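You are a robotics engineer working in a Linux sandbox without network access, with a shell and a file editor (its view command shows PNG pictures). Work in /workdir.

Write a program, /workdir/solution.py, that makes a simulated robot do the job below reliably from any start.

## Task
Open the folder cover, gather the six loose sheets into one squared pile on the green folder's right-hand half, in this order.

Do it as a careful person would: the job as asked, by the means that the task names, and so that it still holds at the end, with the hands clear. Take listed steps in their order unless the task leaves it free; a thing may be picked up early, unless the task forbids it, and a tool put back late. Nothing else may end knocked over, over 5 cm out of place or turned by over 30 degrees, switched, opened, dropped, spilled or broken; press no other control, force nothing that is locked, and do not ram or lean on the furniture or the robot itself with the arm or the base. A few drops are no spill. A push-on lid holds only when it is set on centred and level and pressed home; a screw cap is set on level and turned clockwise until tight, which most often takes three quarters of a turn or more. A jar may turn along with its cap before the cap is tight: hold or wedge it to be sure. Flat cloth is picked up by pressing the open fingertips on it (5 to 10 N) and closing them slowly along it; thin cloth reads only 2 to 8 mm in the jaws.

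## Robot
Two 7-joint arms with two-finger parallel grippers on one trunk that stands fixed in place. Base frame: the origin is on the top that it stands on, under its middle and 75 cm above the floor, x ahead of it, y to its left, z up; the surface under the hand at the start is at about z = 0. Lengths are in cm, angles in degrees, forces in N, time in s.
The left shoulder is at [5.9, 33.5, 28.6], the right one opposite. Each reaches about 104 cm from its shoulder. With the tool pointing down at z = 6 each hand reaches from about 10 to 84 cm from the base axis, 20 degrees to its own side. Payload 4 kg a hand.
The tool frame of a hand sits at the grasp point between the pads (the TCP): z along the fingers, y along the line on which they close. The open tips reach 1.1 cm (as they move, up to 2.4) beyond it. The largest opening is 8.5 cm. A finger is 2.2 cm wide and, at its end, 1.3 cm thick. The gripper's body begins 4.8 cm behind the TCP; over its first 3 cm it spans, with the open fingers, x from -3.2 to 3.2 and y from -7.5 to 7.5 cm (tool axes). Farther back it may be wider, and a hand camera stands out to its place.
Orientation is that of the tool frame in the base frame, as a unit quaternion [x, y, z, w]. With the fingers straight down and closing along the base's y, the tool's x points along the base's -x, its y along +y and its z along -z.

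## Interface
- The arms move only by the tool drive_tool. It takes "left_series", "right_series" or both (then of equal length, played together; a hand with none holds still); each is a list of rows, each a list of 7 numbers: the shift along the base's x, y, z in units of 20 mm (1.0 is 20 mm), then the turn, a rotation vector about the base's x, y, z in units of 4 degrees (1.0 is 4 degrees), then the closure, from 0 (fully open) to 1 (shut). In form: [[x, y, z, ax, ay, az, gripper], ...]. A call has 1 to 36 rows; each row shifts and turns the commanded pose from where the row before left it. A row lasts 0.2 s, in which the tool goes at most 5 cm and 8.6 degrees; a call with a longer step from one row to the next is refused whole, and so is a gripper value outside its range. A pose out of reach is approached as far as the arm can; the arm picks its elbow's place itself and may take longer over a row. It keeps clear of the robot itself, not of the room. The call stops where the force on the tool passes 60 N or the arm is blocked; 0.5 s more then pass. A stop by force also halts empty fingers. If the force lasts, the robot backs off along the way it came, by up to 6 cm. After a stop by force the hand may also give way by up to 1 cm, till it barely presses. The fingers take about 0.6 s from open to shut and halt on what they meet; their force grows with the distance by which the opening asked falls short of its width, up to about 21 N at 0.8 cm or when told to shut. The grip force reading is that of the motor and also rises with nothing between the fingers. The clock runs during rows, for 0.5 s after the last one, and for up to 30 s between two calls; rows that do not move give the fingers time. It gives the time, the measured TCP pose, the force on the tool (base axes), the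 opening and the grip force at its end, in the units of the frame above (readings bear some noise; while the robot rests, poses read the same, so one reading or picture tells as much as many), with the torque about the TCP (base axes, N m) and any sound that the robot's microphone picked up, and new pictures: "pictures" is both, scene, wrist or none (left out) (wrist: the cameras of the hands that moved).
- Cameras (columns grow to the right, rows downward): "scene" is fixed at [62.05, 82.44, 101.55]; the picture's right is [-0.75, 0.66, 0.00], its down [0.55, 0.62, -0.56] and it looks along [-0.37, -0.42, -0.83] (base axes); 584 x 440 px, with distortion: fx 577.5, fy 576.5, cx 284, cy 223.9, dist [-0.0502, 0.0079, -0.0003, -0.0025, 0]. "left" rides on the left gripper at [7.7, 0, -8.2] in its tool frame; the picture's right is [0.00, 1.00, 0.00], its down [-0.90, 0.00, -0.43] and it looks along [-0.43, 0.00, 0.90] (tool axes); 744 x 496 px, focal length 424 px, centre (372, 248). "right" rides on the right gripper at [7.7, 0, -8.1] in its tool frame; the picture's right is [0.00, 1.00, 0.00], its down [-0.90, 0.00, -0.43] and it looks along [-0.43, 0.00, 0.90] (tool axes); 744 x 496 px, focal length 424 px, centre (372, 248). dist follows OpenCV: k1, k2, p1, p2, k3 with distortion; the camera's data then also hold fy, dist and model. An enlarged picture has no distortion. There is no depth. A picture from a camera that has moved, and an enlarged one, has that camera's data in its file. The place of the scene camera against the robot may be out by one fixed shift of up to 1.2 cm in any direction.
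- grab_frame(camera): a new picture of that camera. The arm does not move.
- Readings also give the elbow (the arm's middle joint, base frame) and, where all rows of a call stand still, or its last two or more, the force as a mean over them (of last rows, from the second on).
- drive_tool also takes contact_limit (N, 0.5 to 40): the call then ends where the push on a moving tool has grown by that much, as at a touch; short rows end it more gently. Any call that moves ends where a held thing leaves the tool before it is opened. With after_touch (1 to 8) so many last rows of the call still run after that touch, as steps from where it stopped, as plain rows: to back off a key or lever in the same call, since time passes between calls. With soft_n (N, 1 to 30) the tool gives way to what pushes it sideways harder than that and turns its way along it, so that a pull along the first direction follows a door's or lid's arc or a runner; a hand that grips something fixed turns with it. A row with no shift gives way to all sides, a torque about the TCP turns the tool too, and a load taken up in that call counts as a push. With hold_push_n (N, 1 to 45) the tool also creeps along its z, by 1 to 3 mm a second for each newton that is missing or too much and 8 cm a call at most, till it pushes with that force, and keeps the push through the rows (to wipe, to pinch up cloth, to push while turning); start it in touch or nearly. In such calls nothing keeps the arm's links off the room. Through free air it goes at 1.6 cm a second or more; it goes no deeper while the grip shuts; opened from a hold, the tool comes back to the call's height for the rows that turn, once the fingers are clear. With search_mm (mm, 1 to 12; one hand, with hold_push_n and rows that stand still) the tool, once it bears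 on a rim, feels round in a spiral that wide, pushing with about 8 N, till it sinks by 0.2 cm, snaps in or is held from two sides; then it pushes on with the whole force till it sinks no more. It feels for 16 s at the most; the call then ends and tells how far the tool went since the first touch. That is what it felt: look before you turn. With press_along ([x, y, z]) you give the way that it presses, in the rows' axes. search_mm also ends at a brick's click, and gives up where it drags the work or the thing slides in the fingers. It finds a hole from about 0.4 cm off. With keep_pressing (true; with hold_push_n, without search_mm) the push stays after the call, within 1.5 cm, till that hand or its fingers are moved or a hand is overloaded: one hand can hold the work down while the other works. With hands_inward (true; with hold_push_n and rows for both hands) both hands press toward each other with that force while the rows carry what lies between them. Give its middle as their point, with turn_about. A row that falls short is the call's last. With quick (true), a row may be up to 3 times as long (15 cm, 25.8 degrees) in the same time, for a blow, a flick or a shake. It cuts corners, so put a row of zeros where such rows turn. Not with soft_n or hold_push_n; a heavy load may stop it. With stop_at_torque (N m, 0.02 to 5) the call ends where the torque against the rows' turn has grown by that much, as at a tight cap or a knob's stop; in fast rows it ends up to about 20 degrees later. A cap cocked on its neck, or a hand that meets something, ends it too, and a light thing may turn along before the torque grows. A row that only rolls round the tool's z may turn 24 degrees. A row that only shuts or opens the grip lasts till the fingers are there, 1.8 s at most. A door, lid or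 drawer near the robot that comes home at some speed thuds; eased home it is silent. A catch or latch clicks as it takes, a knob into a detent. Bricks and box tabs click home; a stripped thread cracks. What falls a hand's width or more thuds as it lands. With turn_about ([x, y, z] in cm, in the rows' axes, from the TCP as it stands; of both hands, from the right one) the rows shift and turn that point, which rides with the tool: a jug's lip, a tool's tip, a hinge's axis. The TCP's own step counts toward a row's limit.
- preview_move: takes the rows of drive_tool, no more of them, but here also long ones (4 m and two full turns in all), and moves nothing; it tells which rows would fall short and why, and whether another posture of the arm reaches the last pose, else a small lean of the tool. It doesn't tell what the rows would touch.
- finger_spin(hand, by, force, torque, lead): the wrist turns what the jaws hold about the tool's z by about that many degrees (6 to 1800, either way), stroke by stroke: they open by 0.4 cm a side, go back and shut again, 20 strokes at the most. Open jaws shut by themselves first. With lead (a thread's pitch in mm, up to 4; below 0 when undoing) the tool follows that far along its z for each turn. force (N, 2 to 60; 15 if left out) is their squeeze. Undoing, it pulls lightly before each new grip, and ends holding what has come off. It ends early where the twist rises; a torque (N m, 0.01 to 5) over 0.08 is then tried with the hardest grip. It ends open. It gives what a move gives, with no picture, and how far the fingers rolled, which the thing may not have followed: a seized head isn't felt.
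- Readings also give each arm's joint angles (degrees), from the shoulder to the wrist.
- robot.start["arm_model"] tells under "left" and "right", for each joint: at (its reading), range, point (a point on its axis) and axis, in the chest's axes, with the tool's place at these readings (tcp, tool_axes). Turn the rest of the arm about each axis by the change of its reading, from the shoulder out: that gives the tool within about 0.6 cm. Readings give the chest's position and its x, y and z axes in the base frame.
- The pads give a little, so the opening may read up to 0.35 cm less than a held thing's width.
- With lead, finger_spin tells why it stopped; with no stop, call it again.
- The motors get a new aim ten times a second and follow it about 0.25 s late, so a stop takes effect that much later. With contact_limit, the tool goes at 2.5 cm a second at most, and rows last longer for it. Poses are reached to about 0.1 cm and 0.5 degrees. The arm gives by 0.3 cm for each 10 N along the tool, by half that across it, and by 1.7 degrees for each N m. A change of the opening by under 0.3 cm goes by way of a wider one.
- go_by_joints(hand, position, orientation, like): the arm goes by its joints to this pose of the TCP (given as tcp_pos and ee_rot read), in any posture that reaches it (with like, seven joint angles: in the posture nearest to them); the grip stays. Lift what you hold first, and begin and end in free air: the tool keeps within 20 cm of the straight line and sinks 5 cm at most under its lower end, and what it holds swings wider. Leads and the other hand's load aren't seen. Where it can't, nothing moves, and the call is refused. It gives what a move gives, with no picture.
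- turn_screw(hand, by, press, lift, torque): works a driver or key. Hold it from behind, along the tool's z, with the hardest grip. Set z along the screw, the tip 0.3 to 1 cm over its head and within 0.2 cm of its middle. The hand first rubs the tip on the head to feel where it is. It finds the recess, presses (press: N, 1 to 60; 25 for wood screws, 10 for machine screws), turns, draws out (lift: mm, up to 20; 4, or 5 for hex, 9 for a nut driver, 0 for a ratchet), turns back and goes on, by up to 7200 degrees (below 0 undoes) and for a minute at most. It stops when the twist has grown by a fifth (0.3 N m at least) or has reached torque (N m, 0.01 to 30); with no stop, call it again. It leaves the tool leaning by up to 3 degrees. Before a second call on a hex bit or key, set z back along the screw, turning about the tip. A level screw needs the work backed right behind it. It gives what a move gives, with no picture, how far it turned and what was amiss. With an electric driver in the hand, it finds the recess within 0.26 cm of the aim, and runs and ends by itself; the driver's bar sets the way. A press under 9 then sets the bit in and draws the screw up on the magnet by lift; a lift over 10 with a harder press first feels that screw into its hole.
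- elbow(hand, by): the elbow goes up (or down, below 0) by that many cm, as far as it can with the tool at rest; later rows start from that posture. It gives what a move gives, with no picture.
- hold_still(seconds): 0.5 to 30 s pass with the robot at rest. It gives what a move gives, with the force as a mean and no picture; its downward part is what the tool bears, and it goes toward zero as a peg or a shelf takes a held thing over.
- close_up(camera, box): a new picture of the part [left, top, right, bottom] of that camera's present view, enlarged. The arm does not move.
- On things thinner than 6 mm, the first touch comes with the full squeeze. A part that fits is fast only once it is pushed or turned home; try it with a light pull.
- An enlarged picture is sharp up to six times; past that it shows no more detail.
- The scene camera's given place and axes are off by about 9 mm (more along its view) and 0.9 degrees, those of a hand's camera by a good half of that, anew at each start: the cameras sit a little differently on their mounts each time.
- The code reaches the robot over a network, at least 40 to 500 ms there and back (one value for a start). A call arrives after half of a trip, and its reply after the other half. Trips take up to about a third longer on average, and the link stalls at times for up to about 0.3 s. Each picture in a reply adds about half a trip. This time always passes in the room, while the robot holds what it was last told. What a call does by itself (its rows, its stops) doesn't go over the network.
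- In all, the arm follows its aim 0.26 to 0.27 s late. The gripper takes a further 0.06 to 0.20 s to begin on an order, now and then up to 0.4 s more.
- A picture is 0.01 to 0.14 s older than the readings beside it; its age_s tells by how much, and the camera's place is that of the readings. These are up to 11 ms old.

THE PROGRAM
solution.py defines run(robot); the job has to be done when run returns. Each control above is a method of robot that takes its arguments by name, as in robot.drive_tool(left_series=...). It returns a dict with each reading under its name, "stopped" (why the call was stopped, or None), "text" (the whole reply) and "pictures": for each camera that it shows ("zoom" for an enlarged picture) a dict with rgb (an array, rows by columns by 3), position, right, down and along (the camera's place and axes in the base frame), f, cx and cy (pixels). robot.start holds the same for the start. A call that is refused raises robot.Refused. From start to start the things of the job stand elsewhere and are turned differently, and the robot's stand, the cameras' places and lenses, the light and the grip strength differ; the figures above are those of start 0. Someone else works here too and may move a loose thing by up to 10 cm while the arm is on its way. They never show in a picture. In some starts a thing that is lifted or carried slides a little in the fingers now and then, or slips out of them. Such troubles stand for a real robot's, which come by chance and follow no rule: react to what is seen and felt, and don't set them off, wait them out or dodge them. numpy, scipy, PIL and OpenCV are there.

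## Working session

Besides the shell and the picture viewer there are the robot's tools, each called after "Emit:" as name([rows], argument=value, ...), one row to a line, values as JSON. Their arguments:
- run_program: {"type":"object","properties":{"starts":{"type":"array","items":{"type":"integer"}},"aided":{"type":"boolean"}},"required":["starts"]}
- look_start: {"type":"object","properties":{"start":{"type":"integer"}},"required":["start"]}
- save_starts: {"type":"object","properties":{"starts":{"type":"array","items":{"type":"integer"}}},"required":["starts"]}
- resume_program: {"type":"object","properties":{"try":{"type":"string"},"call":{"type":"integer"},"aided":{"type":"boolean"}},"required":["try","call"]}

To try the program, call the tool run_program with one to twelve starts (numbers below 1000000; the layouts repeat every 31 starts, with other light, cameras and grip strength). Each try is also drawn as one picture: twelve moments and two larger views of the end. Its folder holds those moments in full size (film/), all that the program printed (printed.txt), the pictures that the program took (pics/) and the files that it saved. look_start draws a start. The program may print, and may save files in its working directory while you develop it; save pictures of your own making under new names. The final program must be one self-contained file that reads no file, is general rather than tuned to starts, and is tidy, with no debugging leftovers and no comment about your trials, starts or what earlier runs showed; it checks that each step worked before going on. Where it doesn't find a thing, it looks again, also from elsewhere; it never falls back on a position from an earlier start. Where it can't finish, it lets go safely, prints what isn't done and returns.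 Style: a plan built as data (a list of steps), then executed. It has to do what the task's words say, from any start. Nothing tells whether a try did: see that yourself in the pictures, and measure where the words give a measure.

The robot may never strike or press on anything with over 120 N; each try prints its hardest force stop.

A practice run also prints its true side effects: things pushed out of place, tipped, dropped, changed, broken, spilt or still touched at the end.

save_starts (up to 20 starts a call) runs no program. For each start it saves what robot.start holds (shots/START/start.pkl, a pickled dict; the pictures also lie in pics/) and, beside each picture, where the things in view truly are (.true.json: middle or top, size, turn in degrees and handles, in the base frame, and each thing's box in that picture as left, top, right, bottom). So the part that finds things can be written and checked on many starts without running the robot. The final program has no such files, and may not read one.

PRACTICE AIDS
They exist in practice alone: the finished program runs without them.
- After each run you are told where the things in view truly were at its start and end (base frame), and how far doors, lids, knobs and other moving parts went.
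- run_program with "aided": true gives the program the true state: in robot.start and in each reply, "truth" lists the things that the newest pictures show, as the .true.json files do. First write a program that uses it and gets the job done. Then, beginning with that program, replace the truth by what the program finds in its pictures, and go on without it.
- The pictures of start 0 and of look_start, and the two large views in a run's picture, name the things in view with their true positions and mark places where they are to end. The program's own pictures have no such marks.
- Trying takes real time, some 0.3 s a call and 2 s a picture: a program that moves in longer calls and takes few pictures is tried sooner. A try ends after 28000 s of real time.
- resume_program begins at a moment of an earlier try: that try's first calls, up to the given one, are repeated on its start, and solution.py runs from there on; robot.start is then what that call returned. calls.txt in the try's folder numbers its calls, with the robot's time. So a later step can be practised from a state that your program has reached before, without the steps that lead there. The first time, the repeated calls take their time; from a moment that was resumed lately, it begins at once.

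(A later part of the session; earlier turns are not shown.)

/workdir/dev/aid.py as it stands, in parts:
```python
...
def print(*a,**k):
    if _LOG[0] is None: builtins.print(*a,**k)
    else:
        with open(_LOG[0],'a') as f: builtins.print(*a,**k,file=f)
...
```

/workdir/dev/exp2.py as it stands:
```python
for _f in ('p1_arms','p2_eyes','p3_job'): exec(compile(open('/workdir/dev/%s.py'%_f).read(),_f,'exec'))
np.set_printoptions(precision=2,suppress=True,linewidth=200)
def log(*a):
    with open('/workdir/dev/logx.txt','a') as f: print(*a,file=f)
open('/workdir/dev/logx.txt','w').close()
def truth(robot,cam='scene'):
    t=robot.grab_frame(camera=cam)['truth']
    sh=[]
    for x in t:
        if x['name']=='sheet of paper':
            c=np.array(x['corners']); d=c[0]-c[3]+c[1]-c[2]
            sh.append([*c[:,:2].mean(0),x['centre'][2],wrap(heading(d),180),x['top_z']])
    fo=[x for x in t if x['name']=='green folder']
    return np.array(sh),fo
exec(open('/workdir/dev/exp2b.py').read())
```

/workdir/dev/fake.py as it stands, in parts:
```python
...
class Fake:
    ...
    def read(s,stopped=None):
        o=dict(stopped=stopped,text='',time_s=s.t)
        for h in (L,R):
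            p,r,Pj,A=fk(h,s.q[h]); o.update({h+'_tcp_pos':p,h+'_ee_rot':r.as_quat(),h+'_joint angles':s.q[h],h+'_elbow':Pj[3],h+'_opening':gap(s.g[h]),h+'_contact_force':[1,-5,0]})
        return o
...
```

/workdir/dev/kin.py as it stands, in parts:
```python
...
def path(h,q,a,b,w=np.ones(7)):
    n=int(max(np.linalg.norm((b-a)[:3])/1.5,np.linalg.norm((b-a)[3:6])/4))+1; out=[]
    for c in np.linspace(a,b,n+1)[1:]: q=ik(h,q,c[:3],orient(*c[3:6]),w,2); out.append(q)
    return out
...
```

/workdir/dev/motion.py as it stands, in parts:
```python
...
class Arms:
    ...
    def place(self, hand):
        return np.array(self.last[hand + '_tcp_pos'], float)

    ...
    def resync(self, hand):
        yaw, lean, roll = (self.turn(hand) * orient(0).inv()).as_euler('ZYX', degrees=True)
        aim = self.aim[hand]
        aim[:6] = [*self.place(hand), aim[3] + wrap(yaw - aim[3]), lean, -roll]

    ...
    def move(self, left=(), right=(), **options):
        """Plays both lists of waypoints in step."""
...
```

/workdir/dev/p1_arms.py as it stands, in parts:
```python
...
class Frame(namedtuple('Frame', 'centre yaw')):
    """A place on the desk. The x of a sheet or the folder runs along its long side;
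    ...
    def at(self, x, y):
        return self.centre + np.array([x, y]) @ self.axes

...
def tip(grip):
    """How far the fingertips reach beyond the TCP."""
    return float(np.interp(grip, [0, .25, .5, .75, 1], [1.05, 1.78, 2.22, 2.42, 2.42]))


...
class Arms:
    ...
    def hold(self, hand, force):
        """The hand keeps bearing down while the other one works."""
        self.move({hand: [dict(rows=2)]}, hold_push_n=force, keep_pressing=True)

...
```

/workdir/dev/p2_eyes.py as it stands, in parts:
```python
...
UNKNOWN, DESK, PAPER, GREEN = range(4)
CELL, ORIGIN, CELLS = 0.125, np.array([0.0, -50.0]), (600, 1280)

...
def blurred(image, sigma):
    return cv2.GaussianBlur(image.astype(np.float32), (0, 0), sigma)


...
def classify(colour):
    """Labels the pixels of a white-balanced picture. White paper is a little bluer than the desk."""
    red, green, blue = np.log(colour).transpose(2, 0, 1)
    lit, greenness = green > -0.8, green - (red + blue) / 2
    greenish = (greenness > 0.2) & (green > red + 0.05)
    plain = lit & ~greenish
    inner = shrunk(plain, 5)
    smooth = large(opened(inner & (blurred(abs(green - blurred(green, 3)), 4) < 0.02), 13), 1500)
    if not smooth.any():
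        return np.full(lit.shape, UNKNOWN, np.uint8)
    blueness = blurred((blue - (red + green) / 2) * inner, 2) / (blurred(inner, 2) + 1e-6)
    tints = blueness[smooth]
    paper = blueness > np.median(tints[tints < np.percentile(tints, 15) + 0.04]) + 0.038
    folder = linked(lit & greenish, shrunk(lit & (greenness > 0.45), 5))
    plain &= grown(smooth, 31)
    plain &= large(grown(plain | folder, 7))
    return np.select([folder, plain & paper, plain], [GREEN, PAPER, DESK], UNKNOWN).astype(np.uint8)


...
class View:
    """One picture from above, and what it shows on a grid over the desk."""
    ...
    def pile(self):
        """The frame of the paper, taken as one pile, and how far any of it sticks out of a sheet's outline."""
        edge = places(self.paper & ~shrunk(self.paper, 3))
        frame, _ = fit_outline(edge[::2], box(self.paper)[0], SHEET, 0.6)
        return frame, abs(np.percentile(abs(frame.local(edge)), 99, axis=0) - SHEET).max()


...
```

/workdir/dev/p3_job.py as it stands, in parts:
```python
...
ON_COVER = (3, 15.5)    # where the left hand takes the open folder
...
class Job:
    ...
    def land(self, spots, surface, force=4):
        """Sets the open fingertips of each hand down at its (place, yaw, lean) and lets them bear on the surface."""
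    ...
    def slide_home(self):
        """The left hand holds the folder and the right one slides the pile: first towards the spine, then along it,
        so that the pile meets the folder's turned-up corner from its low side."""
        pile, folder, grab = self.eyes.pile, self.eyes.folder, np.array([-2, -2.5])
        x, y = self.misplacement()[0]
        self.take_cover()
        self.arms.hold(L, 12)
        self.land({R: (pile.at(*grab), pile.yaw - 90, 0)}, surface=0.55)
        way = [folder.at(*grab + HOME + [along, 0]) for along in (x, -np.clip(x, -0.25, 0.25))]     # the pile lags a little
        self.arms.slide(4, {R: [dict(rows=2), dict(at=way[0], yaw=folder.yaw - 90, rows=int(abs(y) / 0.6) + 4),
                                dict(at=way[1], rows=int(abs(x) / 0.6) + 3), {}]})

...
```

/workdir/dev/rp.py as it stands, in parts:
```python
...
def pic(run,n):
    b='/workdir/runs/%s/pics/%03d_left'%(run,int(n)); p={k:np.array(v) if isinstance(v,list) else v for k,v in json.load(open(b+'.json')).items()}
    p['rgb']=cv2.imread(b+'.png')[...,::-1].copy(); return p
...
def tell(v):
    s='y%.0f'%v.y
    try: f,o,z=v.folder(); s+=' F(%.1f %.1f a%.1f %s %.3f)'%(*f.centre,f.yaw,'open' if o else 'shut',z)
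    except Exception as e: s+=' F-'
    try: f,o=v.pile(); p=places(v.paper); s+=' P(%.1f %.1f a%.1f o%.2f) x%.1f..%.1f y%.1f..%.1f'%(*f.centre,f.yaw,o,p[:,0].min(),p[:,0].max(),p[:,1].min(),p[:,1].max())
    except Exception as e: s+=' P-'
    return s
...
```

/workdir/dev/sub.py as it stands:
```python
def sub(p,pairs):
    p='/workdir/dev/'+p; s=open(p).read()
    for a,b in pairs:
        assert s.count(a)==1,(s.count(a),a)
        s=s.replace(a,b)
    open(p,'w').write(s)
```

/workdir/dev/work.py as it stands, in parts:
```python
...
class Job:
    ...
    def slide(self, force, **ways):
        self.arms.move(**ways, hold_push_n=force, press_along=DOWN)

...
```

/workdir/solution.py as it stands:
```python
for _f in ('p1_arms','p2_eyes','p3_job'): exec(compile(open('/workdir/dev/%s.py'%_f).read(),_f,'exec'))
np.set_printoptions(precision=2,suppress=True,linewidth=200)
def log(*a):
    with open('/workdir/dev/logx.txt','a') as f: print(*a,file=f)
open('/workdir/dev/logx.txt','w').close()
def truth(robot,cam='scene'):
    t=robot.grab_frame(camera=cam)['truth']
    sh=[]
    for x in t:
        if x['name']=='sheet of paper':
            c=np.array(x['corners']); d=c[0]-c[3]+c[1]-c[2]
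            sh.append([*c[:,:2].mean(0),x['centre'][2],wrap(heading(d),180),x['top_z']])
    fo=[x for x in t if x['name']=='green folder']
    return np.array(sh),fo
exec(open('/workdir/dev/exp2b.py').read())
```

Emit:
resume_program(try="043_start373", call=202, aided=true)

```text
start 373: the program ran to its end; ended at 643 s after 42 calls; force stops 0; side effects: folder cover is still touched; sheet is still touched; sheet is still touched; picture: runs/046_start373/film.png
truly, at the start (base frame, cm): folder cover middle [23.6, 63.9, 0.4], turned to -0.3 degrees (shut 0.0, open 180.0); sheet of paper middle [47.8, 36.5, 0.0]; sheet of paper middle [51.6, 21.7, 0.0]; sheet of paper middle [52.9, 0.3, 0.0]; sheet of paper middle [53.2, 10.4, 0.1]; sheet of paper middle [43.0, 28.5, 0.1]; sheet of paper middle [42.9, 7.8, 0.1]; green folder middle [23.1, 63.7, 0.3], turned -163.0 degrees; right monitor screen middle [47.0, -19.8, 25.2], turned to 1.6 degrees (shut 0.0, open 12.0); right monitor dimmer key middle [29.7, -16.9, 11.8], slid to -0.0 (shut 0.0, open 0.2); right monitor brighter key middle [27.5, -16.8, 11.7], slid to -0.0 (shut 0.0, open 0.2); right monitor power key middle [24.9, -16.7, 11.6], slid to -0.0 (shut 0.0, open 0.2)
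truly, at the end (base frame, cm): folder cover middle [36.6, 52.6, 0.3], turned to 179.0 degrees (shut 0.0, open 180.0); sheet of paper middle [36.5, 24.0, 0.1]; sheet of paper middle [36.5, 23.6, 0.2]; sheet of paper middle [36.5, 24.1, 0.2]; sheet of paper middle [36.4, 24.4, 0.3]; sheet of paper middle [36.5, 28.5, 0.3]; green folder middle [36.9, 28.7, 0.3], turned -89.0 degrees; left mouse right button middle [69.0, 52.6, 2.2], slid to -0.0 (shut 0.0, open 0.1); left computer mouse middle [71.8, 54.0, 1.6], turned -123.0 degrees; left mouse cord middle [73.7, 38.2, -3.6]; keyboard middle [78.5, 32.8, 2.3], turned -90.0 degrees; letter t key middle [80.6, 42.7, 2.7], slid to -0.0 (shut 0.0, open 0.3); letter y key middle [80.6, 40.8, 2.7], slid to -0.0 (shut 0.0, open 0.3); letter u key middle [80.6, 38.9, 2.7], slid to -0.0 (shut 0.0, open 0.3); letter i key middle [80.6, 37.0, 2.7], slid to -0.0 (shut 0.0, open 0.3); letter o key middle [80.6, 35.1, 2.7], slid to -0.0 (shut 0.0, open 0.3)
truly, parts that move: folder cover turns from 0 (shut) to 180 (open) degrees: -0.3 at the start, -0.3 to -0.3 on the way, -0.3 at the end; right monitor screen turns from 0 (shut) to 12 (open) degrees: 1.6 at the start, 1.6 to 1.6 on the way, 1.6 at the end; right monitor dimmer key slides from 0 (shut) to 2 (open) mm: -0 at the start, -0 to -0 on the way, -0 at the end; right monitor brighter key slides from 0 (shut) to 2 (open) mm: -0 at the start, -0 to -0 on the way, -0 at the end; right monitor power key slides from 0 (shut) to 2 (open) mm: -0 at the start, -0 to -0 on the way, -0 at the end; left monitor power key slides from 0 (shut) to 2 (open) mm: -0 at the start, -0 to -0 on the way, -0 at the end; left monitor brighter key slides from 0 (shut) to 2 (open) mm: -0 at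 the start, -0 to -0 on the way, -0 at the end; left monitor screen turns from 0 (shut) to 12 (open) degrees: 0 at the start, 0 to 0 on the way, 0 at the end
```

```bash
cd /workdir; cat dev/logx.txt
```

```text
[[31.95 23.25  0.1   0.96  0.2 ]
 [31.93 22.78  0.2   0.48  0.2 ]
 [31.9  23.1   0.2   0.77  0.3 ]
 [31.95 23.2   0.2   0.39  0.3 ]
 [31.8  23.1   0.3  -0.39  0.4 ]
 [31.85 22.8   0.3   0.39  0.4 ]] [{'name': 'green folder', 'centre': [37.2, 28.1, 0.3], 'size': [24.5, 30.8, 0.5], 'yaw': -89.0, 'tilt': 0, 'foot_top_z': [0.0, 0.5]}]
Frame(centre=array([37.45, 28.08]), yaw=np.float64(0.32015099157486304)) Frame(centre=array([32.26, 22.7 ]), yaw=np.float64(0.2999089302243192))
0 over 4.4 inset 4.9 z 1.35 1.33 (37.2 29.1 z0.1 a1.0) (37.2 28.7 z0.2 a0.4) (37.2 29.0 z0.2 a0.8) (37.2 29.1 z0.2 a0.4) (37.1 29.0 z0.3 a-0.2) (37.2 28.7 z0.3 a0.5)
1 over 3.8 inset 4.9 z 1.39 1.40 (37.2 28.8 z0.1 a1.0) (37.2 28.2 z0.2 a0.6) (37.2 28.6 z0.2 a0.8) (37.2 28.7 z0.2 a0.5) (37.1 28.6 z0.3 a-0.4) (37.2 28.3 z0.3 a0.4)
2 over 4.1 inset 4.3 z 1.38 1.34 (36.4 24.0 z0.1 a1.5) (36.5 23.6 z0.2 a1.2) (36.5 23.9 z0.2 a1.3) (36.5 24.1 z0.2 a0.8) (36.4 24.4 z0.3 a-0.1) (36.6 28.6 z0.3 a0.6)
SPLIT
```

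```bash
cd /workdir; stat -c '%y %n' solution.py runs/044_start373/* runs/045_start373/* runs/046_start373/* dev/logx.txt runs/046_start373/pics/*.png | cut -c12-19,36-; tail -22 runs/046_start373/calls.txt | tr '\n' ';'; uptime
```

```text
19:22:57 solution.py
00:00:00 runs/044_start373/calls.txt
19:16:27 runs/044_start373/film
00:00:00 runs/044_start373/film.png
19:14:40 runs/044_start373/pics
19:14:40 runs/044_start373/printed.txt
18:41:03 runs/044_start373/solution.py
00:00:00 runs/045_start373/calls.txt
19:21:18 runs/045_start373/film
00:00:00 runs/045_start373/film.png
19:19:37 runs/045_start373/pics
19:19:34 runs/045_start373/printed.txt
19:18:10 runs/045_start373/solution.py
00:00:00 runs/046_start373/calls.txt
20:11:43 runs/046_start373/film
00:00:00 runs/046_start373/film.png
20:09:26 runs/046_start373/pics
19:23:34 runs/046_start373/printed.txt
19:23:33 runs/046_start373/solution.py
20:09:26 dev/logx.txt
00:00:00 runs/046_start373/pics/242_left.png
00:00:00 runs/046_start373/pics/246_left.png
00:00:00 runs/046_start373/pics/248_left.png
00:00:00 runs/046_start373/pics/249_scene.png
00:00:00 runs/046_start373/pics/265_scene.png
00:00:00 runs/046_start373/pics/275_scene.png
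00:00:00 runs/046_start373/pics/285_scene.png
223 591.9 s drive_tool;224 592.1 s grab_frame;225 596.8 s drive_tool;226 598.8 s drive_tool;227 600.7 s drive_tool;228 601.8 s drive_tool;229 606.0 s drive_tool;230 607.1 s drive_tool;231 609.2 s drive_tool;232 611.1 s drive_tool;233 617.1 s drive_tool;234 617.3 s grab_frame;235 621.9 s drive_tool;236 624.0 s drive_tool;237 625.9 s drive_tool;238 627.0 s drive_tool;239 631.1 s drive_tool;240 632.2 s drive_tool;241 634.4 s drive_tool;242 636.3 s drive_tool;243 642.2 s drive_tool;244 642.4 s grab_frame; 20:12:55 up  3:55,  0 users,  load average: 0.00, 0.01, 0.00
```

```bash
cd /workdir; cat > dev/exp2b.py <<'E'
import time
def run(robot):
    job=Job(robot); a=job.arms
    folder=Frame(np.array([37.2,28.1]),1.0); edge=28.1-12.25
    rng=np.random.default_rng(1)
    job.land({L:(folder.at(3,24),-89,0)},surface=0.5,force=8); a.hold(L,12)
    first=True
    def low():
        sh,fo=truth(robot); return sh[np.argmin(sh[:,2])],sh
    for name,gx,gy,force,step,n in (('far4',0,3,4,.45,10),('base',-2,-2.5,4,.45,10),('base10',-2,-2.5,10,.45,8),('far8',0,3,8,.45,8),('near',-2,-4,4,.45,6),('far4',0,3,4,.45,8)):
        need=True
        for k in range(n):
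            if need:
                s,sh=low(); spot=s[:2]+[gx,gy]
                if first: job.land({R:(spot,-90,5)},surface=0.55,force=force); first=False
                else: reland(a,spot,0.55,force)
                need=False
            over=edge-(s[1]-10.5); want=rng.uniform(3.2,5.0)
            a.slide(force,{R:[dict(by=[0,over-want],rows=4),dict(rows=1)]})
            s0,sh0=low(); p0=a.place(R)
            a.slide(force,{R:[dict(by=[0,3.0],rows=int(3/step)),dict(rows=1)]})
            s,sh=low(); p1=a.place(R)
            lag=(p1[1]-p0[1])-(s[1]-s0[1])
            log(name,k,'over %.2f -> %.2f lag %.2f z %.2f'%(edge-s0[1]+10.5,edge-s[1]+10.5,lag,p1[2]),'CATCH' if lag>0.7 else '',sh[:,1], 't%.0f'%a.last['time_s'],time.strftime('%H:%M:%S'))
            need=lag>0.7
def reland(a,place,surface,force):
    a.resync(R)
    a.move({R:[dict(by=[0,0,1.5],rows=2),dict(at=place,rows=3),dict(z=tip(0)+surface+0.5,rows=2)]})
    a.slide(force,{R:[dict(rows=6)]})
E
cp dev/exp2.py solution.py
```

```text
(no output)
```

Emit:
resume_program(try="043_start373", call=202, aided=true)

```text
start 373: the program ran to its end; ended at 811 s after 226 calls; force stops 0; side effects: folder cover is still touched; sheet is still touched; sheet is still touched; picture: runs/047_start373/film.png
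truly, at the start (base frame, cm): folder cover middle [23.6, 63.9, 0.4], turned to -0.3 degrees (shut 0.0, open 180.0); sheet of paper middle [47.8, 36.5, 0.0]; sheet of paper middle [51.6, 21.7, 0.0]; sheet of paper middle [52.9, 0.3, 0.0]; sheet of paper middle [53.2, 10.4, 0.1]; sheet of paper middle [43.0, 28.5, 0.1]; sheet of paper middle [42.9, 7.8, 0.1]; green folder middle [23.1, 63.7, 0.3], turned -163.0 degrees; right monitor screen middle [47.0, -19.8, 25.2], turned to 1.6 degrees (shut 0.0, open 12.0); right monitor dimmer key middle [29.7, -16.9, 11.8], slid to -0.0 (shut 0.0, open 0.2); right monitor brighter key middle [27.5, -16.8, 11.7], slid to -0.0 (shut 0.0, open 0.2); right monitor power key middle [24.9, -16.7, 11.6], slid to -0.0 (shut 0.0, open 0.2)
truly, at the end (base frame, cm): folder cover middle [37.0, 52.2, 0.3], turned to 179.0 degrees (shut 0.0, open 180.0); sheet of paper middle [31.9, 24.6, 0.1]; sheet of paper middle [32.0, 24.6, 0.2]; sheet of paper middle [31.8, 24.5, 0.3]; sheet of paper middle [31.8, 24.2, 0.3]; green folder middle [37.2, 28.2, 0.3], turned -89.0 degrees; left mouse right button middle [69.0, 52.6, 2.2], slid to -0.0 (shut 0.0, open 0.1); left computer mouse middle [71.8, 54.0, 1.6], turned -123.0 degrees; left mouse cord middle [73.7, 38.2, -3.6]; left monitor screen middle [68.6, 70.4, 25.3], turned to 0.0 degrees (shut 0.0, open 12.0); letter t key middle [80.6, 42.7, 2.7], slid to -0.0 (shut 0.0, open 0.3); left monitor middle [72.4, 71.0, 17.3], turned -87.0 degrees; letter y key middle [80.6, 40.8, 2.7], slid to -0.0 (shut 0.0, open 0.3); letter u key middle [80.6, 38.9, 2.7], slid to -0.0 (shut 0.0, open 0.3); keyboard middle [78.5, 32.8, 2.3], turned -90.0 degrees; five key middle [82.4, 43.7, 2.3],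 slid to -0.0 (shut 0.0, open 0.3)
truly, parts that move: folder cover turns from 0 (shut) to 180 (open) degrees: -0.3 at the start, -0.3 to -0.3 on the way, -0.3 at the end; right monitor screen turns from 0 (shut) to 12 (open) degrees: 1.6 at the start, 1.6 to 1.6 on the way, 1.6 at the end; right monitor dimmer key slides from 0 (shut) to 2 (open) mm: -0 at the start, -0 to -0 on the way, -0 at the end; right monitor brighter key slides from 0 (shut) to 2 (open) mm: -0 at the start, -0 to -0 on the way, -0 at the end; right monitor power key slides from 0 (shut) to 2 (open) mm: -0 at the start, -0 to -0 on the way, -0 at the end; folder cover turns from 0 (shut) to 180 (open) degrees: 179 at the start, 179 to 179 on the way, 179 at the end; left mouse right button slides from 0 (shut) to 1 (open) mm: -0 at the start, -0 to -0 on the way, -0 at the end; left monitor screen turns from 0 (shut) to 12 (open) degrees: 0 at the start, 0 to 0 on the way, 0 at the end
```

```bash
cd /workdir; cat dev/logx.txt; cp dev/old/sol_v2.py solution.py
```

```text
far4 0 over 4.00 -> 1.15 lag -0.00 z 1.47  [25.2  24.75 25.15 25.07 24.75] t574 20:17:31
far4 1 over 4.80 -> 1.98 lag -0.10 z 1.41  [24.38 23.95 24.35 24.25 23.95] t578 20:18:07
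far4 2 over 3.30 -> 0.35 lag 0.18 z 1.50  [26.   25.55 25.95 25.85 25.55] t583 20:18:47
far4 3 over 4.80 -> 2.00 lag 0.14 z 1.41  [24.35 23.95 24.35 24.25 23.95] t587 20:19:27
far4 4 over 3.60 -> 0.68 lag 0.09 z 1.37  [25.68 25.25 25.65 25.55 25.25] t591 20:20:03
far4 5 over 3.90 -> 0.95 lag -0.09 z 1.42  [25.4  24.95 25.35 25.25 24.95] t596 20:21:03
far4 6 over 4.60 -> 1.75 lag 0.24 z 1.34  [24.6  24.15 24.55 24.52 24.2 ] t600 20:22:11
far4 7 over 3.80 -> 0.95 lag 0.09 z 1.30  [25.4  24.95 25.35 25.25 24.95] t604 20:23:18
far4 8 over 4.00 -> 1.15 lag -0.04 z 1.30  [25.2  24.75 25.15 25.1  24.78] t609 20:24:28
far4 9 over 3.10 -> 0.25 lag 0.03 z 1.55  [26.1  25.65 26.05 26.   25.65] t613 20:25:44
base 0 over 4.43 -> 1.55 lag 0.05 z 1.47  [24.8  24.35 24.75 24.7  24.38] t622 20:27:38
base 1 over 4.05 -> 1.15 lag 0.09 z 1.43  [25.2  24.75 25.15 25.13 24.75] t626 20:28:45
base 2 over 3.65 -> 0.78 lag -0.00 z 1.41  [25.57 25.1  25.53 25.45 25.15] t630 20:29:58
base 3 over 4.45 -> 1.65 lag 0.12 z 1.41  [24.7  24.25 24.65 24.55 24.25] t635 20:31:05
base 4 over 3.55 -> 0.75 lag 0.04 z 1.49  [25.6  25.17 25.6  25.55 25.22] t639 20:32:18
base 5 over 3.90 -> 1.05 lag 0.06 z 1.47  [25.3  24.85 25.25 25.15 24.85] t644 20:33:25
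base 6 over 3.25 -> 0.45 lag 0.02 z 1.47  [25.9  25.45 25.85 25.75 25.45] t648 20:34:31
base 7 over 3.78 -> 0.88 lag 0.13 z 1.50  [25.48 25.   25.45 25.35 25.05] t652 20:35:38
base 8 over 3.40 -> 0.55 lag 0.16 z 1.45  [25.8  25.35 25.75 25.65 25.35] t657 20:36:48
base 9 over 3.55 -> 0.65 lag 0.05 z 1.47  [25.7  25.25 25.65 25.55 25.25] t661 20:38:02
base10 0 over 4.30 -> 1.65 lag 0.04 z 1.44  [24.7  24.25 24.65 24.55 24.25] t670 20:40:00
base10 1 over 3.35 -> 0.65 lag -0.16 z 1.47  [25.7  25.25 25.65 25.55 25.25] t674 20:40:43
base10 2 over 3.75 -> 1.15 lag 0.06 z 1.44  [25.2  24.75 25.15 25.15 24.85] t679 20:41:26
base10 3 over 4.65 -> 1.95 lag -0.04 z 1.42  [24.4  23.95 24.35 24.33 23.95] t683 20:42:14
base10 4 over 4.55 -> 1.95 lag -0.02 z 1.45  [24.4  23.95 24.35 24.3  23.95] t688 20:43:04
base10 5 over 4.15 -> 1.45 lag 0.06 z 1.28  [24.9  24.4  24.85 24.75 24.45] t692 20:43:52
base10 6 over 3.85 -> 1.15 lag 0.09 z 1.31  [25.2  24.75 25.15 25.05 24.75] t696 20:44:43
base10 7 over 3.45 -> 0.75 lag 0.04 z 1.39  [25.6  25.15 25.55 25.47 25.15] t701 20:45:34
far8 0 over 3.23 -> 0.50 lag 0.01 z 1.45  [25.85 25.4  25.85 25.75 25.4 ] t710 20:47:03
far8 1 over 4.70 -> 1.90 lag 0.07 z 1.45  [24.45 23.95 24.4  24.35 24.  ] t714 20:48:14
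far8 2 over 3.90 -> 1.20 lag 0.15 z 1.46  [25.15 24.65 25.1  25.05 24.7 ] t718 20:49:27
far8 3 over 3.15 -> 0.35 lag -0.05 z 1.49  [26.   25.55 25.95 25.9  25.58] t723 20:50:35
far8 4 over 4.10 -> 1.30 lag -0.01 z 1.37  [25.05 24.55 25.   24.92 24.6 ] t727 20:51:41
far8 5 over 4.40 -> 1.60 lag 0.00 z 1.49  [24.75 24.35 24.75 24.7  24.35] t731 20:52:46
far8 6 over 4.10 -> 1.40 lag 0.09 z 1.47  [24.95 24.55 24.95 24.9  24.52] t736 20:54:04
far8 7 over 4.50 -> 1.80 lag 0.08 z 1.39  [24.55 24.15 24.55 24.47 24.15] t740 20:54:56
near 0 over 3.00 -> 0.20 lag -0.06 z 1.44  [26.15 25.65 26.1  26.05 25.7 ] t749 20:56:31
near 1 over 4.08 -> 1.20 lag -0.04 z 1.53  [25.15 24.65 25.1  25.05 24.7 ] t753 20:57:25
near 2 over 3.90 -> 1.10 lag 0.01 z 1.57  [25.25 24.85 25.25 25.2  24.8 ] t758 20:58:14
near 3 over 3.10 -> 0.20 lag 0.03 z 1.52  [26.15 25.65 26.1  26.05 25.7 ] t762 20:59:03
near 4 over 4.25 -> 1.40 lag 0.05 z 1.41  [24.95 24.5  24.95 24.9  24.5 ] t766 20:59:52
near 5 over 4.60 -> 1.70 lag 0.07 z 1.45  [24.65 24.2  24.6  24.5  24.2 ] t771 21:00:43
far4 0 over 4.10 -> 1.32 lag 0.06 z 1.43  [25.03 24.6  25.05 24.95 24.6 ] t779 21:02:03
far4 1 over 3.50 -> 0.65 lag 0.16 z 1.44  [25.7  25.25 25.65 25.6  25.25] t784 21:02:59
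far4 2 over 4.65 -> 1.75 lag 0.19 z 1.47  [24.6  24.15 24.55 24.55 24.15] t788 21:03:51
far4 3 over 3.85 -> 1.10 lag 0.18 z 1.38  [25.25 24.8  25.25 25.15 24.8 ] t793 21:04:39
far4 4 over 3.95 -> 1.15 lag 0.06 z 1.50  [25.2  24.75 25.15 25.15 24.8 ] t797 21:05:27
far4 5 over 4.35 -> 1.55 lag 0.11 z 1.44  [24.8  24.4  24.8  24.75 24.4 ] t801 21:06:18
far4 6 over 3.25 -> 0.35 lag -0.04 z 1.52  [26.   25.5  25.95 25.85 25.55] t806 21:07:33
far4 7 over 4.65 -> 1.75 lag -0.12 z 1.43  [24.6  24.15 24.55 24.5  24.15] t810 21:08:44
```

```bash
cd /workdir; cp dev/p2_eyes.py dev/old/p2_v2.py; cp dev/p3_job.py dev/old/p3_v2.py; python - <<'E'
import sys; sys.path.insert(0,'/workdir/dev')
from sub import sub
sub('p2_eyes.py',[("""    blueness = blurred((blue - (red + green) / 2) * inner, 2) / (blurred(inner, 2) + 1e-6)
    tints = blueness[smooth]
    paper = blueness > np.median(tints[tints < np.percentile(tints, 15) + 0.04]) + 0.038
""","""    tint, light = (blurred(values * inner, 2) / (blurred(inner, 2) + 1e-6) for values in (blue - (red + green) / 2, green))
    tint -= 0.13 * light        # both are yellower in the shade
    paper = tint > np.median(tint[smooth & (tint < np.percentile(tint[smooth], 15) + BLUER / 2)]) + BLUER / 2
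    for _ in range(2):
        desk_tint = np.polyfit(light[smooth], (tint - BLUER * paper)[smooth], 1)
        paper = tint > np.polyval(desk_tint, light) + BLUER / 2
"""),
("CELL, ORIGIN, CELLS =","BLUER = 0.08                        # the tint of white paper over that of the desk\nCELL, ORIGIN, CELLS ="),
("white-balanced picture. White paper is a little bluer than the desk.","white-balanced picture. The paper is as bright as the desk, but bluer.")])
E
cat > dev/cmp.py <<'E'
# old against new labels on all saved pictures
import sys,os,json,glob,pickle
from multiprocessing import Pool
def load(p2):
    g={}; exec(open('/workdir/dev/p1_arms.py').read()+open(p2).read(),g); return g
O,N=load('/workdir/dev/old/p2_v2.py'),load('/workdir/dev/p2_eyes.py')
import numpy as np,cv2
cv2.setNumThreads(1)
def one(f):
    p={k:np.array(v) if isinstance(v,list) else v for k,v in json.load(open(f[:-3]+'json')).items()}
    p['rgb']=cv2.imread(f)[...,::-1].copy()
    out=[]; vs=[]
    for g in (O,N):
        v=g['View'](p,1,np.zeros(2)); vs.append(v)
        try: fr,o=v.pile(); pl=g['places'](v.paper); r=[*fr.centre,fr.yaw,o,*pl.min(0),*pl.max(0)]
        except Exception: r=[np.nan]*8
        speck=((v.labels==2)&~g['large'](v.labels==2)).sum()
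        out.append(r+[v.paper.sum()/64,speck])
    return f,vs[0].y,(vs[0].paper^vs[1].paper).sum()/64,out
if __name__=='__main__':
    fs=[f for f in sorted(glob.glob('/workdir/runs/04[23]_*/pics/*_left.png')) if not f.endswith('000_left.png')]
    pickle.dump(Pool(2).map(one,fs),open('/workdir/dev/cmp.pkl','wb'))
E
nohup python dev/cmp.py > dev/cmp.out 2>&1 &
cat > dev/exp2b.py <<'E'
import time
def run(robot):
    job=Job(robot); a=job.arms
    t0=time.time()
    rng=np.random.default_rng(1)
    folder=Frame(np.array([37.2,28.1]),1.0)
    job.land({L:(folder.at(*ON_COVER),-89,0)},surface=0.5,force=8)
    def low():
        sh,fo=truth(robot); return sh[np.argmin(sh[:,2])],sh,fo[0]['centre'][1]-12.25
    def go(dy,rows):
        s0,_,_=low(); p0=a.place(R)
        a.slide(4,{R:[dict(by=[0,dy],rows=rows),{}]})
        s,sh,edge=low(); lag=(a.place(R)[1]-p0[1])-(s[1]-s0[1])
        log('   go %.1f: over %.2f -> %.2f lag %.2f'%(dy,edge-s0[1]+10.5,edge-s[1]+10.5,lag),'CATCH' if abs(lag)>0.55 else '',sh[:,1],'t%.0f'%a.last['time_s'],time.strftime('%H:%M:%S'))
        return lag>0.55
    for k in range(30):
        if time.time()-t0>2700: break
        s,sh,edge=low()
        spot=np.array([s[0]-3,s[1]-10.5+1.4])
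        if k==0: job.land({R:(spot,-90,0)},surface=0.3,force=8)
        else: reland(a,spot,0.3,8)
        a.hold(R,10); a.resync(L); a.aim[L][2]-=0.3
        over=rng.uniform(3.0,4.5); dy=s[1]-10.5+over-edge
        a.slide(10,{L:[dict(by=[0,dy+5],rows=5),dict(by=[0,-5],rows=6),{}]})
        a.hold(L,12)
        reland(a,s[:2]+[-2,-2.5],0.55,4)
        log(k,'asked over %.2f'%over)
        if go(1.2,3):
            go(-1.0,3)
            if go(2.0,5):
                go(-3.5,5); go(3,6)
        s,sh,edge=low()
        a.slide(4,{R:[dict(by=[0,23.2-s[1]],rows=3)]})
def reland(a,place,surface,force):
    a.resync(R)
    a.move({R:[dict(by=[0,0,1.2],rows=1),dict(at=place,rows=2),dict(z=tip(0)+surface+0.3,rows=2)]})
    a.slide(force,{R:[dict(rows=4)]})
E
cp dev/exp2.py solution.py
```

```text
(no output)
```

Emit:
resume_program(try="043_start373", call=202, aided=true)

```text
start 373: the program ran to its end; ended at 880 s after 272 calls; force stops 0; side effects: folder cover is still touched; sheet is still touched; picture: runs/048_start373/film.png
truly, at the start (base frame, cm): folder cover middle [23.6, 63.9, 0.4], turned to -0.3 degrees (shut 0.0, open 180.0); sheet of paper middle [47.8, 36.5, 0.0]; sheet of paper middle [51.6, 21.7, 0.0]; sheet of paper middle [52.9, 0.3, 0.0]; sheet of paper middle [53.2, 10.4, 0.1]; sheet of paper middle [43.0, 28.5, 0.1]; sheet of paper middle [42.9, 7.8, 0.1]; green folder middle [23.1, 63.7, 0.3], turned -163.0 degrees; right monitor screen middle [47.0, -19.8, 25.2], turned to 1.6 degrees (shut 0.0, open 12.0); right monitor dimmer key middle [29.7, -16.9, 11.8], slid to -0.0 (shut 0.0, open 0.2); right monitor brighter key middle [27.5, -16.8, 11.7], slid to -0.0 (shut 0.0, open 0.2); right monitor power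 key middle [24.9, -16.7, 11.6], slid to -0.0 (shut 0.0, open 0.2)
truly, at the end (base frame, cm): folder cover middle [37.5, 52.3, 0.3], turned to 179.0 degrees (shut 0.0, open 180.0); sheet of paper middle [32.6, 23.3, 0.1]; sheet of paper middle [32.6, 22.8, 0.1]; sheet of paper middle [32.6, 23.3, 0.2]; sheet of paper middle [32.5, 23.3, 0.3]; sheet of paper middle [32.6, 25.3, 0.3]; green folder middle [37.2, 28.4, 0.3], turned -91.0 degrees; left mouse right button middle [69.0, 52.6, 2.2], slid to -0.0 (shut 0.0, open 0.1); left computer mouse middle [71.8, 54.0, 1.6], turned -123.0 degrees; left mouse cord middle [73.7, 38.2, -3.6]; right monitor brighter key middle [27.5, -16.8, 11.7], slid to -0.0 (shut 0.0, open 0.2); right monitor dimmer key middle [29.7, -16.9, 11.8], slid to -0.0 (shut 0.0, open 0.2); right monitor power key middle [24.9, -16.7, 11.6], slid to -0.0 (shut 0.0, open 0.2); keyboard middle [78.5, 32.8, 2.3], turned -90.0 degrees; letter t key middle [80.6, 42.7, 2.7], slid to -0.0 (shut 0.0, open 0.3); letter y key middle [80.6, 40.8, 2.7], slid to -0.0 (shut 0.0, open 0.3)
truly, parts that move: folder cover turns from 0 (shut) to 180 (open) degrees: -0.3 at the start, -0.3 to -0.3 on the way, -0.3 at the end; right monitor screen turns from 0 (shut) to 12 (open) degrees: 1.6 at the start, 1.6 to 1.6 on the way, 1.6 at the end; right monitor dimmer key slides from 0 (shut) to 2 (open) mm: -0 at the start, -0 to -0 on the way, -0 at the end; right monitor brighter key slides from 0 (shut) to 2 (open) mm: -0 at the start, -0 to -0 on the way, -0 at the end; right monitor power key slides from 0 (shut) to 2 (open) mm: -0 at the start, -0 to -0 on the way, -0 at the end; folder cover turns from 0 (shut) to 180 (open) degrees: 179 at the start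, 179 to 179 on the way, 179 at the end; left mouse right button slides from 0 (shut) to 1 (open) mm: -0 at the start, -0 to -0 on the way, -0 at the end; folder cover turns from 0 (shut) to 180 (open) degrees: 179 at the start, 179 to 179 on the way, 179 at the end
```

```bash
cd /workdir; cat dev/logx.txt; cp dev/old/sol_v2.py solution.py; cat dev/cmp.out; ls -la dev/cmp.pkl
```

```text
0 asked over 3.77
   go 1.2: over 3.90 -> 2.85 lag 0.02  [24.4  24.   24.4  24.33 24.  ] t580 21:16:51
1 asked over 4.43
   go 1.2: over 4.30 -> 3.20 lag 0.08  [24.65 24.25 24.65 24.6  24.3 ] t596 21:19:16
2 asked over 3.22
   go 1.2: over 3.40 -> 2.20 lag -0.03  [24.65 24.2  24.6  24.5  24.22] t612 21:21:35
3 asked over 4.42
   go 1.2: over 4.40 -> 4.25 lag 0.91 CATCH [23.5  23.1  23.55 23.5  23.95] t627 21:24:21
   go -1.0: over 4.25 -> 4.85 lag -0.25  [22.9  22.43 22.85 22.8  23.2 ] t629 21:24:54
   go 2.0: over 4.85 -> 3.05 lag 0.16  [24.7  24.3  24.7  24.7  25.07] t632 21:25:28
4 asked over 3.47
   go 1.2: over 3.65 -> 2.45 lag 0.13  [24.5 24.1 24.5 24.5 24.8] t647 21:28:03
5 asked over 3.63
   go 1.2: over 3.65 -> 3.25 lag 0.80 CATCH [23.8  23.35 23.85 23.9  24.85] t663 21:30:14
   go -1.0: over 3.25 -> 3.95 lag -0.23  [23.1  22.6  23.05 23.1  24.1 ] t665 21:30:33
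   go 2.0: over 3.95 -> 2.15 lag 0.09  [24.9  24.45 24.95 24.95 25.95] t668 21:30:57
6 asked over 4.24
   go 1.2: over 4.40 -> 4.30 lag 1.10 CATCH [23.45 23.   23.5  23.55 25.5 ] t683 21:33:21
   go -1.0: over 4.20 -> 4.90 lag -0.20  [22.75 22.25 22.75 22.75 24.7 ] t685 21:33:42
   go 2.0: over 4.90 -> 3.05 lag 0.06  [24.6  24.1  24.55 24.65 26.6 ] t688 21:34:15
7 asked over 3.61
   go 1.2: over 3.80 -> 2.70 lag 0.25  [24.35 23.9  24.4  24.47 26.43] t704 21:37:11
8 asked over 3.82
   go 1.2: over 3.95 -> 2.85 lag -0.04  [24.5  24.05 24.55 24.6  26.6 ] t719 21:39:14
9 asked over 3.04
   go 1.2: over 3.20 -> 2.10 lag 0.14  [24.55 24.05 24.6  24.6  26.6 ] t735 21:41:21
10 asked over 4.13
   go 1.2: over 4.10 -> 2.85 lag 0.02  [24.7  24.25 24.73 24.8  26.75] t751 21:43:44
11 asked over 3.81
   go 1.2: over 3.80 -> 2.70 lag 0.12  [24.55 24.1  24.6  24.62 26.6 ] t767 21:45:44
12 asked over 3.49
   go 1.2: over 3.70 -> 2.55 lag 0.12  [24.5  24.02 24.55 24.57 26.55] t783 21:47:48
13 asked over 4.18
   go 1.2: over 4.25 -> 3.10 lag -0.02  [24.55 24.05 24.55 24.62 26.57] t798 21:49:57
14 asked over 3.45
   go 1.2: over 3.55 -> 2.35 lag 0.17  [24.5  24.05 24.5  24.57 26.55] t814 21:51:50
15 asked over 3.68
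   go 1.2: over 3.80 -> 2.55 lag 0.06  [24.6  24.15 24.65 24.7  26.65] t830 21:53:35
16 asked over 3.20
   go 1.2: over 3.50 -> 2.30 lag 0.02  [24.45 24.   24.5  24.57 26.5 ] t846 21:55:32
17 asked over 3.60
   go 1.2: over 3.55 -> 2.35 lag -0.15  [24.6  24.1  24.65 24.7  26.7 ] t862 21:57:31
18 asked over 3.31
   go 1.2: over 3.35 -> 2.20 lag 0.21  [24.45 24.   24.5  24.55 26.5 ] t877 21:59:29
-rw-r--r-- 1 agent agent 363541 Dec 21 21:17 dev/cmp.pkl
```

```bash
cd /workdir; python - <<'E'
import sys; sys.path.insert(0,'/workdir/dev')
from sub import sub
sub('p3_job.py',[("""        self.land({R: (pile.at(*grab), pile.yaw - 90, 0)}, surface=0.55)
        way =""","""        self.land({R: (pile.at(*grab), pile.yaw - 90, 0)}, surface=0.55)
        if y < -2:      # the lowest sheet may be hooked on the edge that was slipped under it: a step back frees it
            self.arms.slide(4, {R: [dict(rows=2), dict(at=pile.at(*grab - 1.3), rows=4), {}]})
        way =""")])
import pickle,numpy as np
np.set_printoptions(precision=2,suppress=True,linewidth=200)
res=pickle.load(open('dev/cmp.pkl','rb'))
print(len(res))
d=np.array([r[2] for r in res]); print(np.percentile(d,[50,90,99,100]))
for r in sorted(res,key=lambda r:-r[2])[:22]:
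    print(r[0][14:-9],'y%.0f diff %.0f'%(r[1],r[2]),np.array(r[3][0][3:]),np.array(r[3][1][3:]))
o=np.array([r[3] for r in res]); y=np.array([r[1] for r in res])
pile=(o[:,0,3]<0.75)&(abs(o[:,0,1]-y)<9)
print(pile.sum(),'overhang old/new',np.percentile(o[pile,0,3],[50,90,99]),np.percentile(o[pile,1,3],[50,90,99]),'centre/yaw diff',np.percentile(abs(o[pile,0,:3]-o[pile,1,:3]),99,axis=0))
print('specks',np.percentile(o[:,0,9],[50,90,99,100]),np.percentile(o[:,1,9],[50,90,99,100]))
for r in sorted(res,key=lambda r:-r[3][1][9])[:8]: print(r[0][14:-9],'y%.0f'%r[1],r[3][1][9])
E
```

```text
757
[  7.06  12.84  26.14 589.09]
043_start400/pics/115 y5 diff 589 [   22.08    11.62   -15.38    59.      56.75  1967.38 15129.  ] [  16.78   15.88  -15.25   58.62   24.38 1378.34   14.  ]
043_start400/pics/094 y10 diff 469 [   22.24    15.12   -15.25    59.      42.88  1855.58 18315.  ] [  16.75   15.88  -15.12   58.75   24.62 1386.31  444.  ]
043_start400/pics/071 y5 diff 275 [   18.84    15.12   -15.12    58.88    34.38  1649.97 25548.  ] [  16.59   16.    -15.     58.62   24.5  1375.22   71.  ]
043_start400/pics/044 y3 diff 112 [   20.42    14.88   -15.12    58.75    25.88  1484.31 19971.  ] [  18.13   16.    -15.     58.62   24.38 1372.66   39.  ]
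043_start400/pics/068 y46 diff 90 [   9.75   16.     -5.75   58.5    23.75  906.11 5210.  ] [  12.78   15.88   -5.75   67.38   24.12  993.73 7139.  ]
043_start400/pics/013 y5 diff 69 [  29.92   16.62  -38.12   58.38   23.62 2049.36  145.  ] [  40.13   16.62  -38.38   58.62   23.62 2112.09    0.  ]
043_start400/pics/113 y14 diff 28 [  17.21   15.5   -15.38   58.62   24.62 1412.86 1592.  ] [  16.86   15.62  -15.38   58.5    24.38 1386.88  385.  ]
043_start397/pics/015 y14 diff 27 [  37.69   21.88  -16.     63.25   44.62 2071.16    0.  ] [  39.02   22.    -16.12   63.38   44.62 2074.7  1441.  ]
043_start372/pics/015 y14 diff 26 [  38.31   23.12  -16.     63.75   44.12 2010.03    0.  ] [  38.48   23.12  -16.25   63.75   44.   2013.03  960.  ]
043_start397/pics/013 y5 diff 25 [  38.99   21.88  -16.12   63.12   44.62 2059.39    0.  ] [  38.99   22.    -16.25   63.38   44.62 2064.27  610.  ]
043_start372/pics/013 y5 diff 25 [  37.1    23.12  -16.25   63.75   44.12 2001.17    0.  ] [  37.2    23.25  -16.38   63.88   44.   2006.34  198.  ]
043_start401/pics/016 y18 diff 20 [  35.91   27.88  -10.25   67.5    48.62 1942.27    0.  ] [  36.08   28.    -10.38   67.5    48.62 1951.45  910.  ]
042_start352/pics/027 y18 diff 20 [  33.66   19.12   -2.     61.5    54.   1930.59    0.  ] [  33.48   19.12   -2.     61.5    53.88 1911.66 1008.  ]
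043_start400/pics/026 y3 diff 20 [  33.02   16.25  -27.12   58.62   27.38 1903.72    0.  ] [  31.44   16.25  -27.25   58.75   27.25 1907.8    18.  ]
042_start346/pics/013 y5 diff 19 [  36.98   27.25  -10.62   67.88   49.25 2020.47    0.  ] [  37.04   27.38  -10.75   67.88   49.25 2019.94  650.  ]
043_start401/pics/014 y5 diff 19 [  37.16   27.62  -10.75   67.62   48.25 1950.05    0.  ] [  36.13   27.75  -10.88   67.62   48.25 1956.64  172.  ]
042_start346/pics/027 y20 diff 18 [  31.55   19.25    0.25   61.12   55.5  1913.53    0.  ] [  31.43   19.25    0.25   61.12   55.25 1897.39 1409.  ]
042_start344/pics/013 y5 diff 18 [  38.22   27.62  -10.88   67.62   49.   2010.2     0.  ] [  37.11   27.88  -11.     67.62   49.   2013.98  162.  ]
042_start351/pics/010 y5 diff 18 [  28.41   23.    -36.12   63.5    24.25 2001.61    0.  ] [  38.48   23.    -36.25   63.62   24.12 2006.77   82.  ]
043_start373/pics/015 y18 diff 18 [  27.93   28.    -11.25   67.88   48.38 1983.19    0.  ] [  37.9    28.12  -11.38   68.     48.38 1986.06  752.  ]
042_start344/pics/015 y19 diff 18 [  36.8    28.    -10.5    67.75   49.25 1997.88    0.  ] [  36.94   28.12  -10.75   67.75   49.25 2003.95  524.  ]
042_start368/pics/011 y5 diff 18 [  39.71   22.62  -38.12   64.75   24.75 2174.75    0.  ] [  39.72   22.5   -38.25   64.88   24.75 2182.91   94.  ]
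125 overhang old/new [0.23 0.48 0.71] [0.22 0.5  1.02] centre/yaw diff [0.1  0.33 1.04]
specks [    1.     147.8   2382.68 25548.  ] [ 500.   2366.8  4621.28 7139.  ]
043_start400/pics/068 y46 7139
043_start400/pics/111 y54 5823
043_start400/pics/091 y54 5653
042_start354/pics/252 y46 5253
043_start378/pics/008 y45 5203
043_start400/pics/089 y45 5017
042_start354/pics/196 y47 4725
042_start354/pics/233 y47 4684
```

```bash
cd /workdir; python - <<'E'
import pickle,numpy as np
np.set_printoptions(precision=2,suppress=True,linewidth=200)
res=pickle.load(open('dev/cmp.pkl','rb'))
rs=[r for r in res if r[3][0][3]<0.75 and abs(r[3][0][1]-r[1])<9]
for r in sorted(rs,key=lambda r:r[3][0][3]-r[3][1][3])[:6]: print(r[0][14:-9],'y%.0f'%r[1],np.array(r[3][0]),np.array(r[3][1]))
E
cat > dev/rq.py <<'E'
exec(open('/workdir/dev/rp.py').read().rsplit('if __name__',1)[0])
rows=[]
for a in sys.argv[1:]:
    run,n=a.split(':'); v=View(pic(run,n),1,np.zeros(2)); print(a,tell(v))
    pal=np.array([[0,0,0],[150,120,80],[255,255,255],[0,200,0]],np.uint8)
    rgb=v.picture['rgb']; rgb=np.clip(rgb*(200/np.percentile(rgb,90)),0,255).astype(np.uint8)
    rows.append(cv2.resize(np.hstack([rgb,pal[v.labels]]),None,fx=.5,fy=.5,interpolation=cv2.INTER_AREA))
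if len(rows)%2: rows.append(rows[0]*0)
cv2.imwrite('/workdir/dev/v.png',np.vstack([np.hstack(rows[i:i+2]) for i in range(0,len(rows),2)])[...,::-1])
E
python dev/rq.py 043_start400:68 043_start400:115 042_start354:252 042_start346:27 043_start397:15 043_start378:8
```

```text
042_start350/pics/284 y16 [ 35.91  23.47   0.26   0.34  20.88  12.75  50.88  34.38 643.55   0.  ] [ 35.91  23.58   0.26   1.05  20.88  12.75  50.88  35.12 656.09 709.  ]
042_start354/pics/291 y17 [ 37.36  23.59   0.89   0.19  22.38  12.75  52.25  34.25 626.48  15.  ] [  37.36   23.55    0.86    0.86   22.38   12.75   52.25   34.88  627.55 2403.  ]
043_start401/pics/434 y21 [ 36.76  27.15   0.94   0.14  22.    16.62  51.5   37.88 612.67   2.  ] [  36.76   27.24    0.34    0.7    22.     16.62   51.5    38.38  622.48 1415.  ]
042_start346/pics/261 y23 [ 35.96  30.17   0.86   0.25  21.    19.5   50.88  41.   630.11   0.  ] [ 35.96  30.2    0.86   0.78  21.    19.5   50.88  41.38 638.7  251.  ]
042_start368/pics/327 y17 [ 37.31  23.69  -0.58   0.75  21.88  12.5   52.75  34.88 681.38   0.  ] [ 37.31  23.68  -0.19   1.18  21.62  12.5   52.75  35.5  694.66 604.  ]
043_start372/pics/271 y22 [ 36.46  28.25   0.68   0.09  21.62  17.75  51.38  38.88 617.19  42.  ] [ 36.46  28.33   0.62   0.5   21.62  17.75  51.38  39.38 626.77 463.  ]
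043_start400:68 y46 F(30.4 45.4 a-174.7 shut 1.022) P(41.4 11.1 a10.0 o12.78) x15.9..67.4 y-5.8..24.1
043_start400:115 y5 F(30.4 54.2 a-174.9 shut 1.011) P(41.9 -2.5 a-6.8 o16.78) x15.9..58.6 y-15.2..24.4
042_start354:252 y46 F(33.3 41.2 a15.0 open 1.000) P(32.3 17.4 a0.3 o0.95) x17.2..47.2 y7.4..29.0
042_start346:27 y20 F(27.1 67.8 a32.1 shut 1.000) P(43.7 12.8 a-6.6 o31.43) x19.2..61.1 y0.2..55.2
043_start397:15 y14 F(21.5 59.8 a179.9 shut 1.000) P(41.5 31.2 a9.7 o39.02) x22.0..63.4 y-16.1..44.6
043_start378:8 y45 F(32.4 37.3 a-120.9 shut 0.999) P(42.7 10.5 a9.9 o6.19) x23.4..61.2 y-5.5..23.9
```

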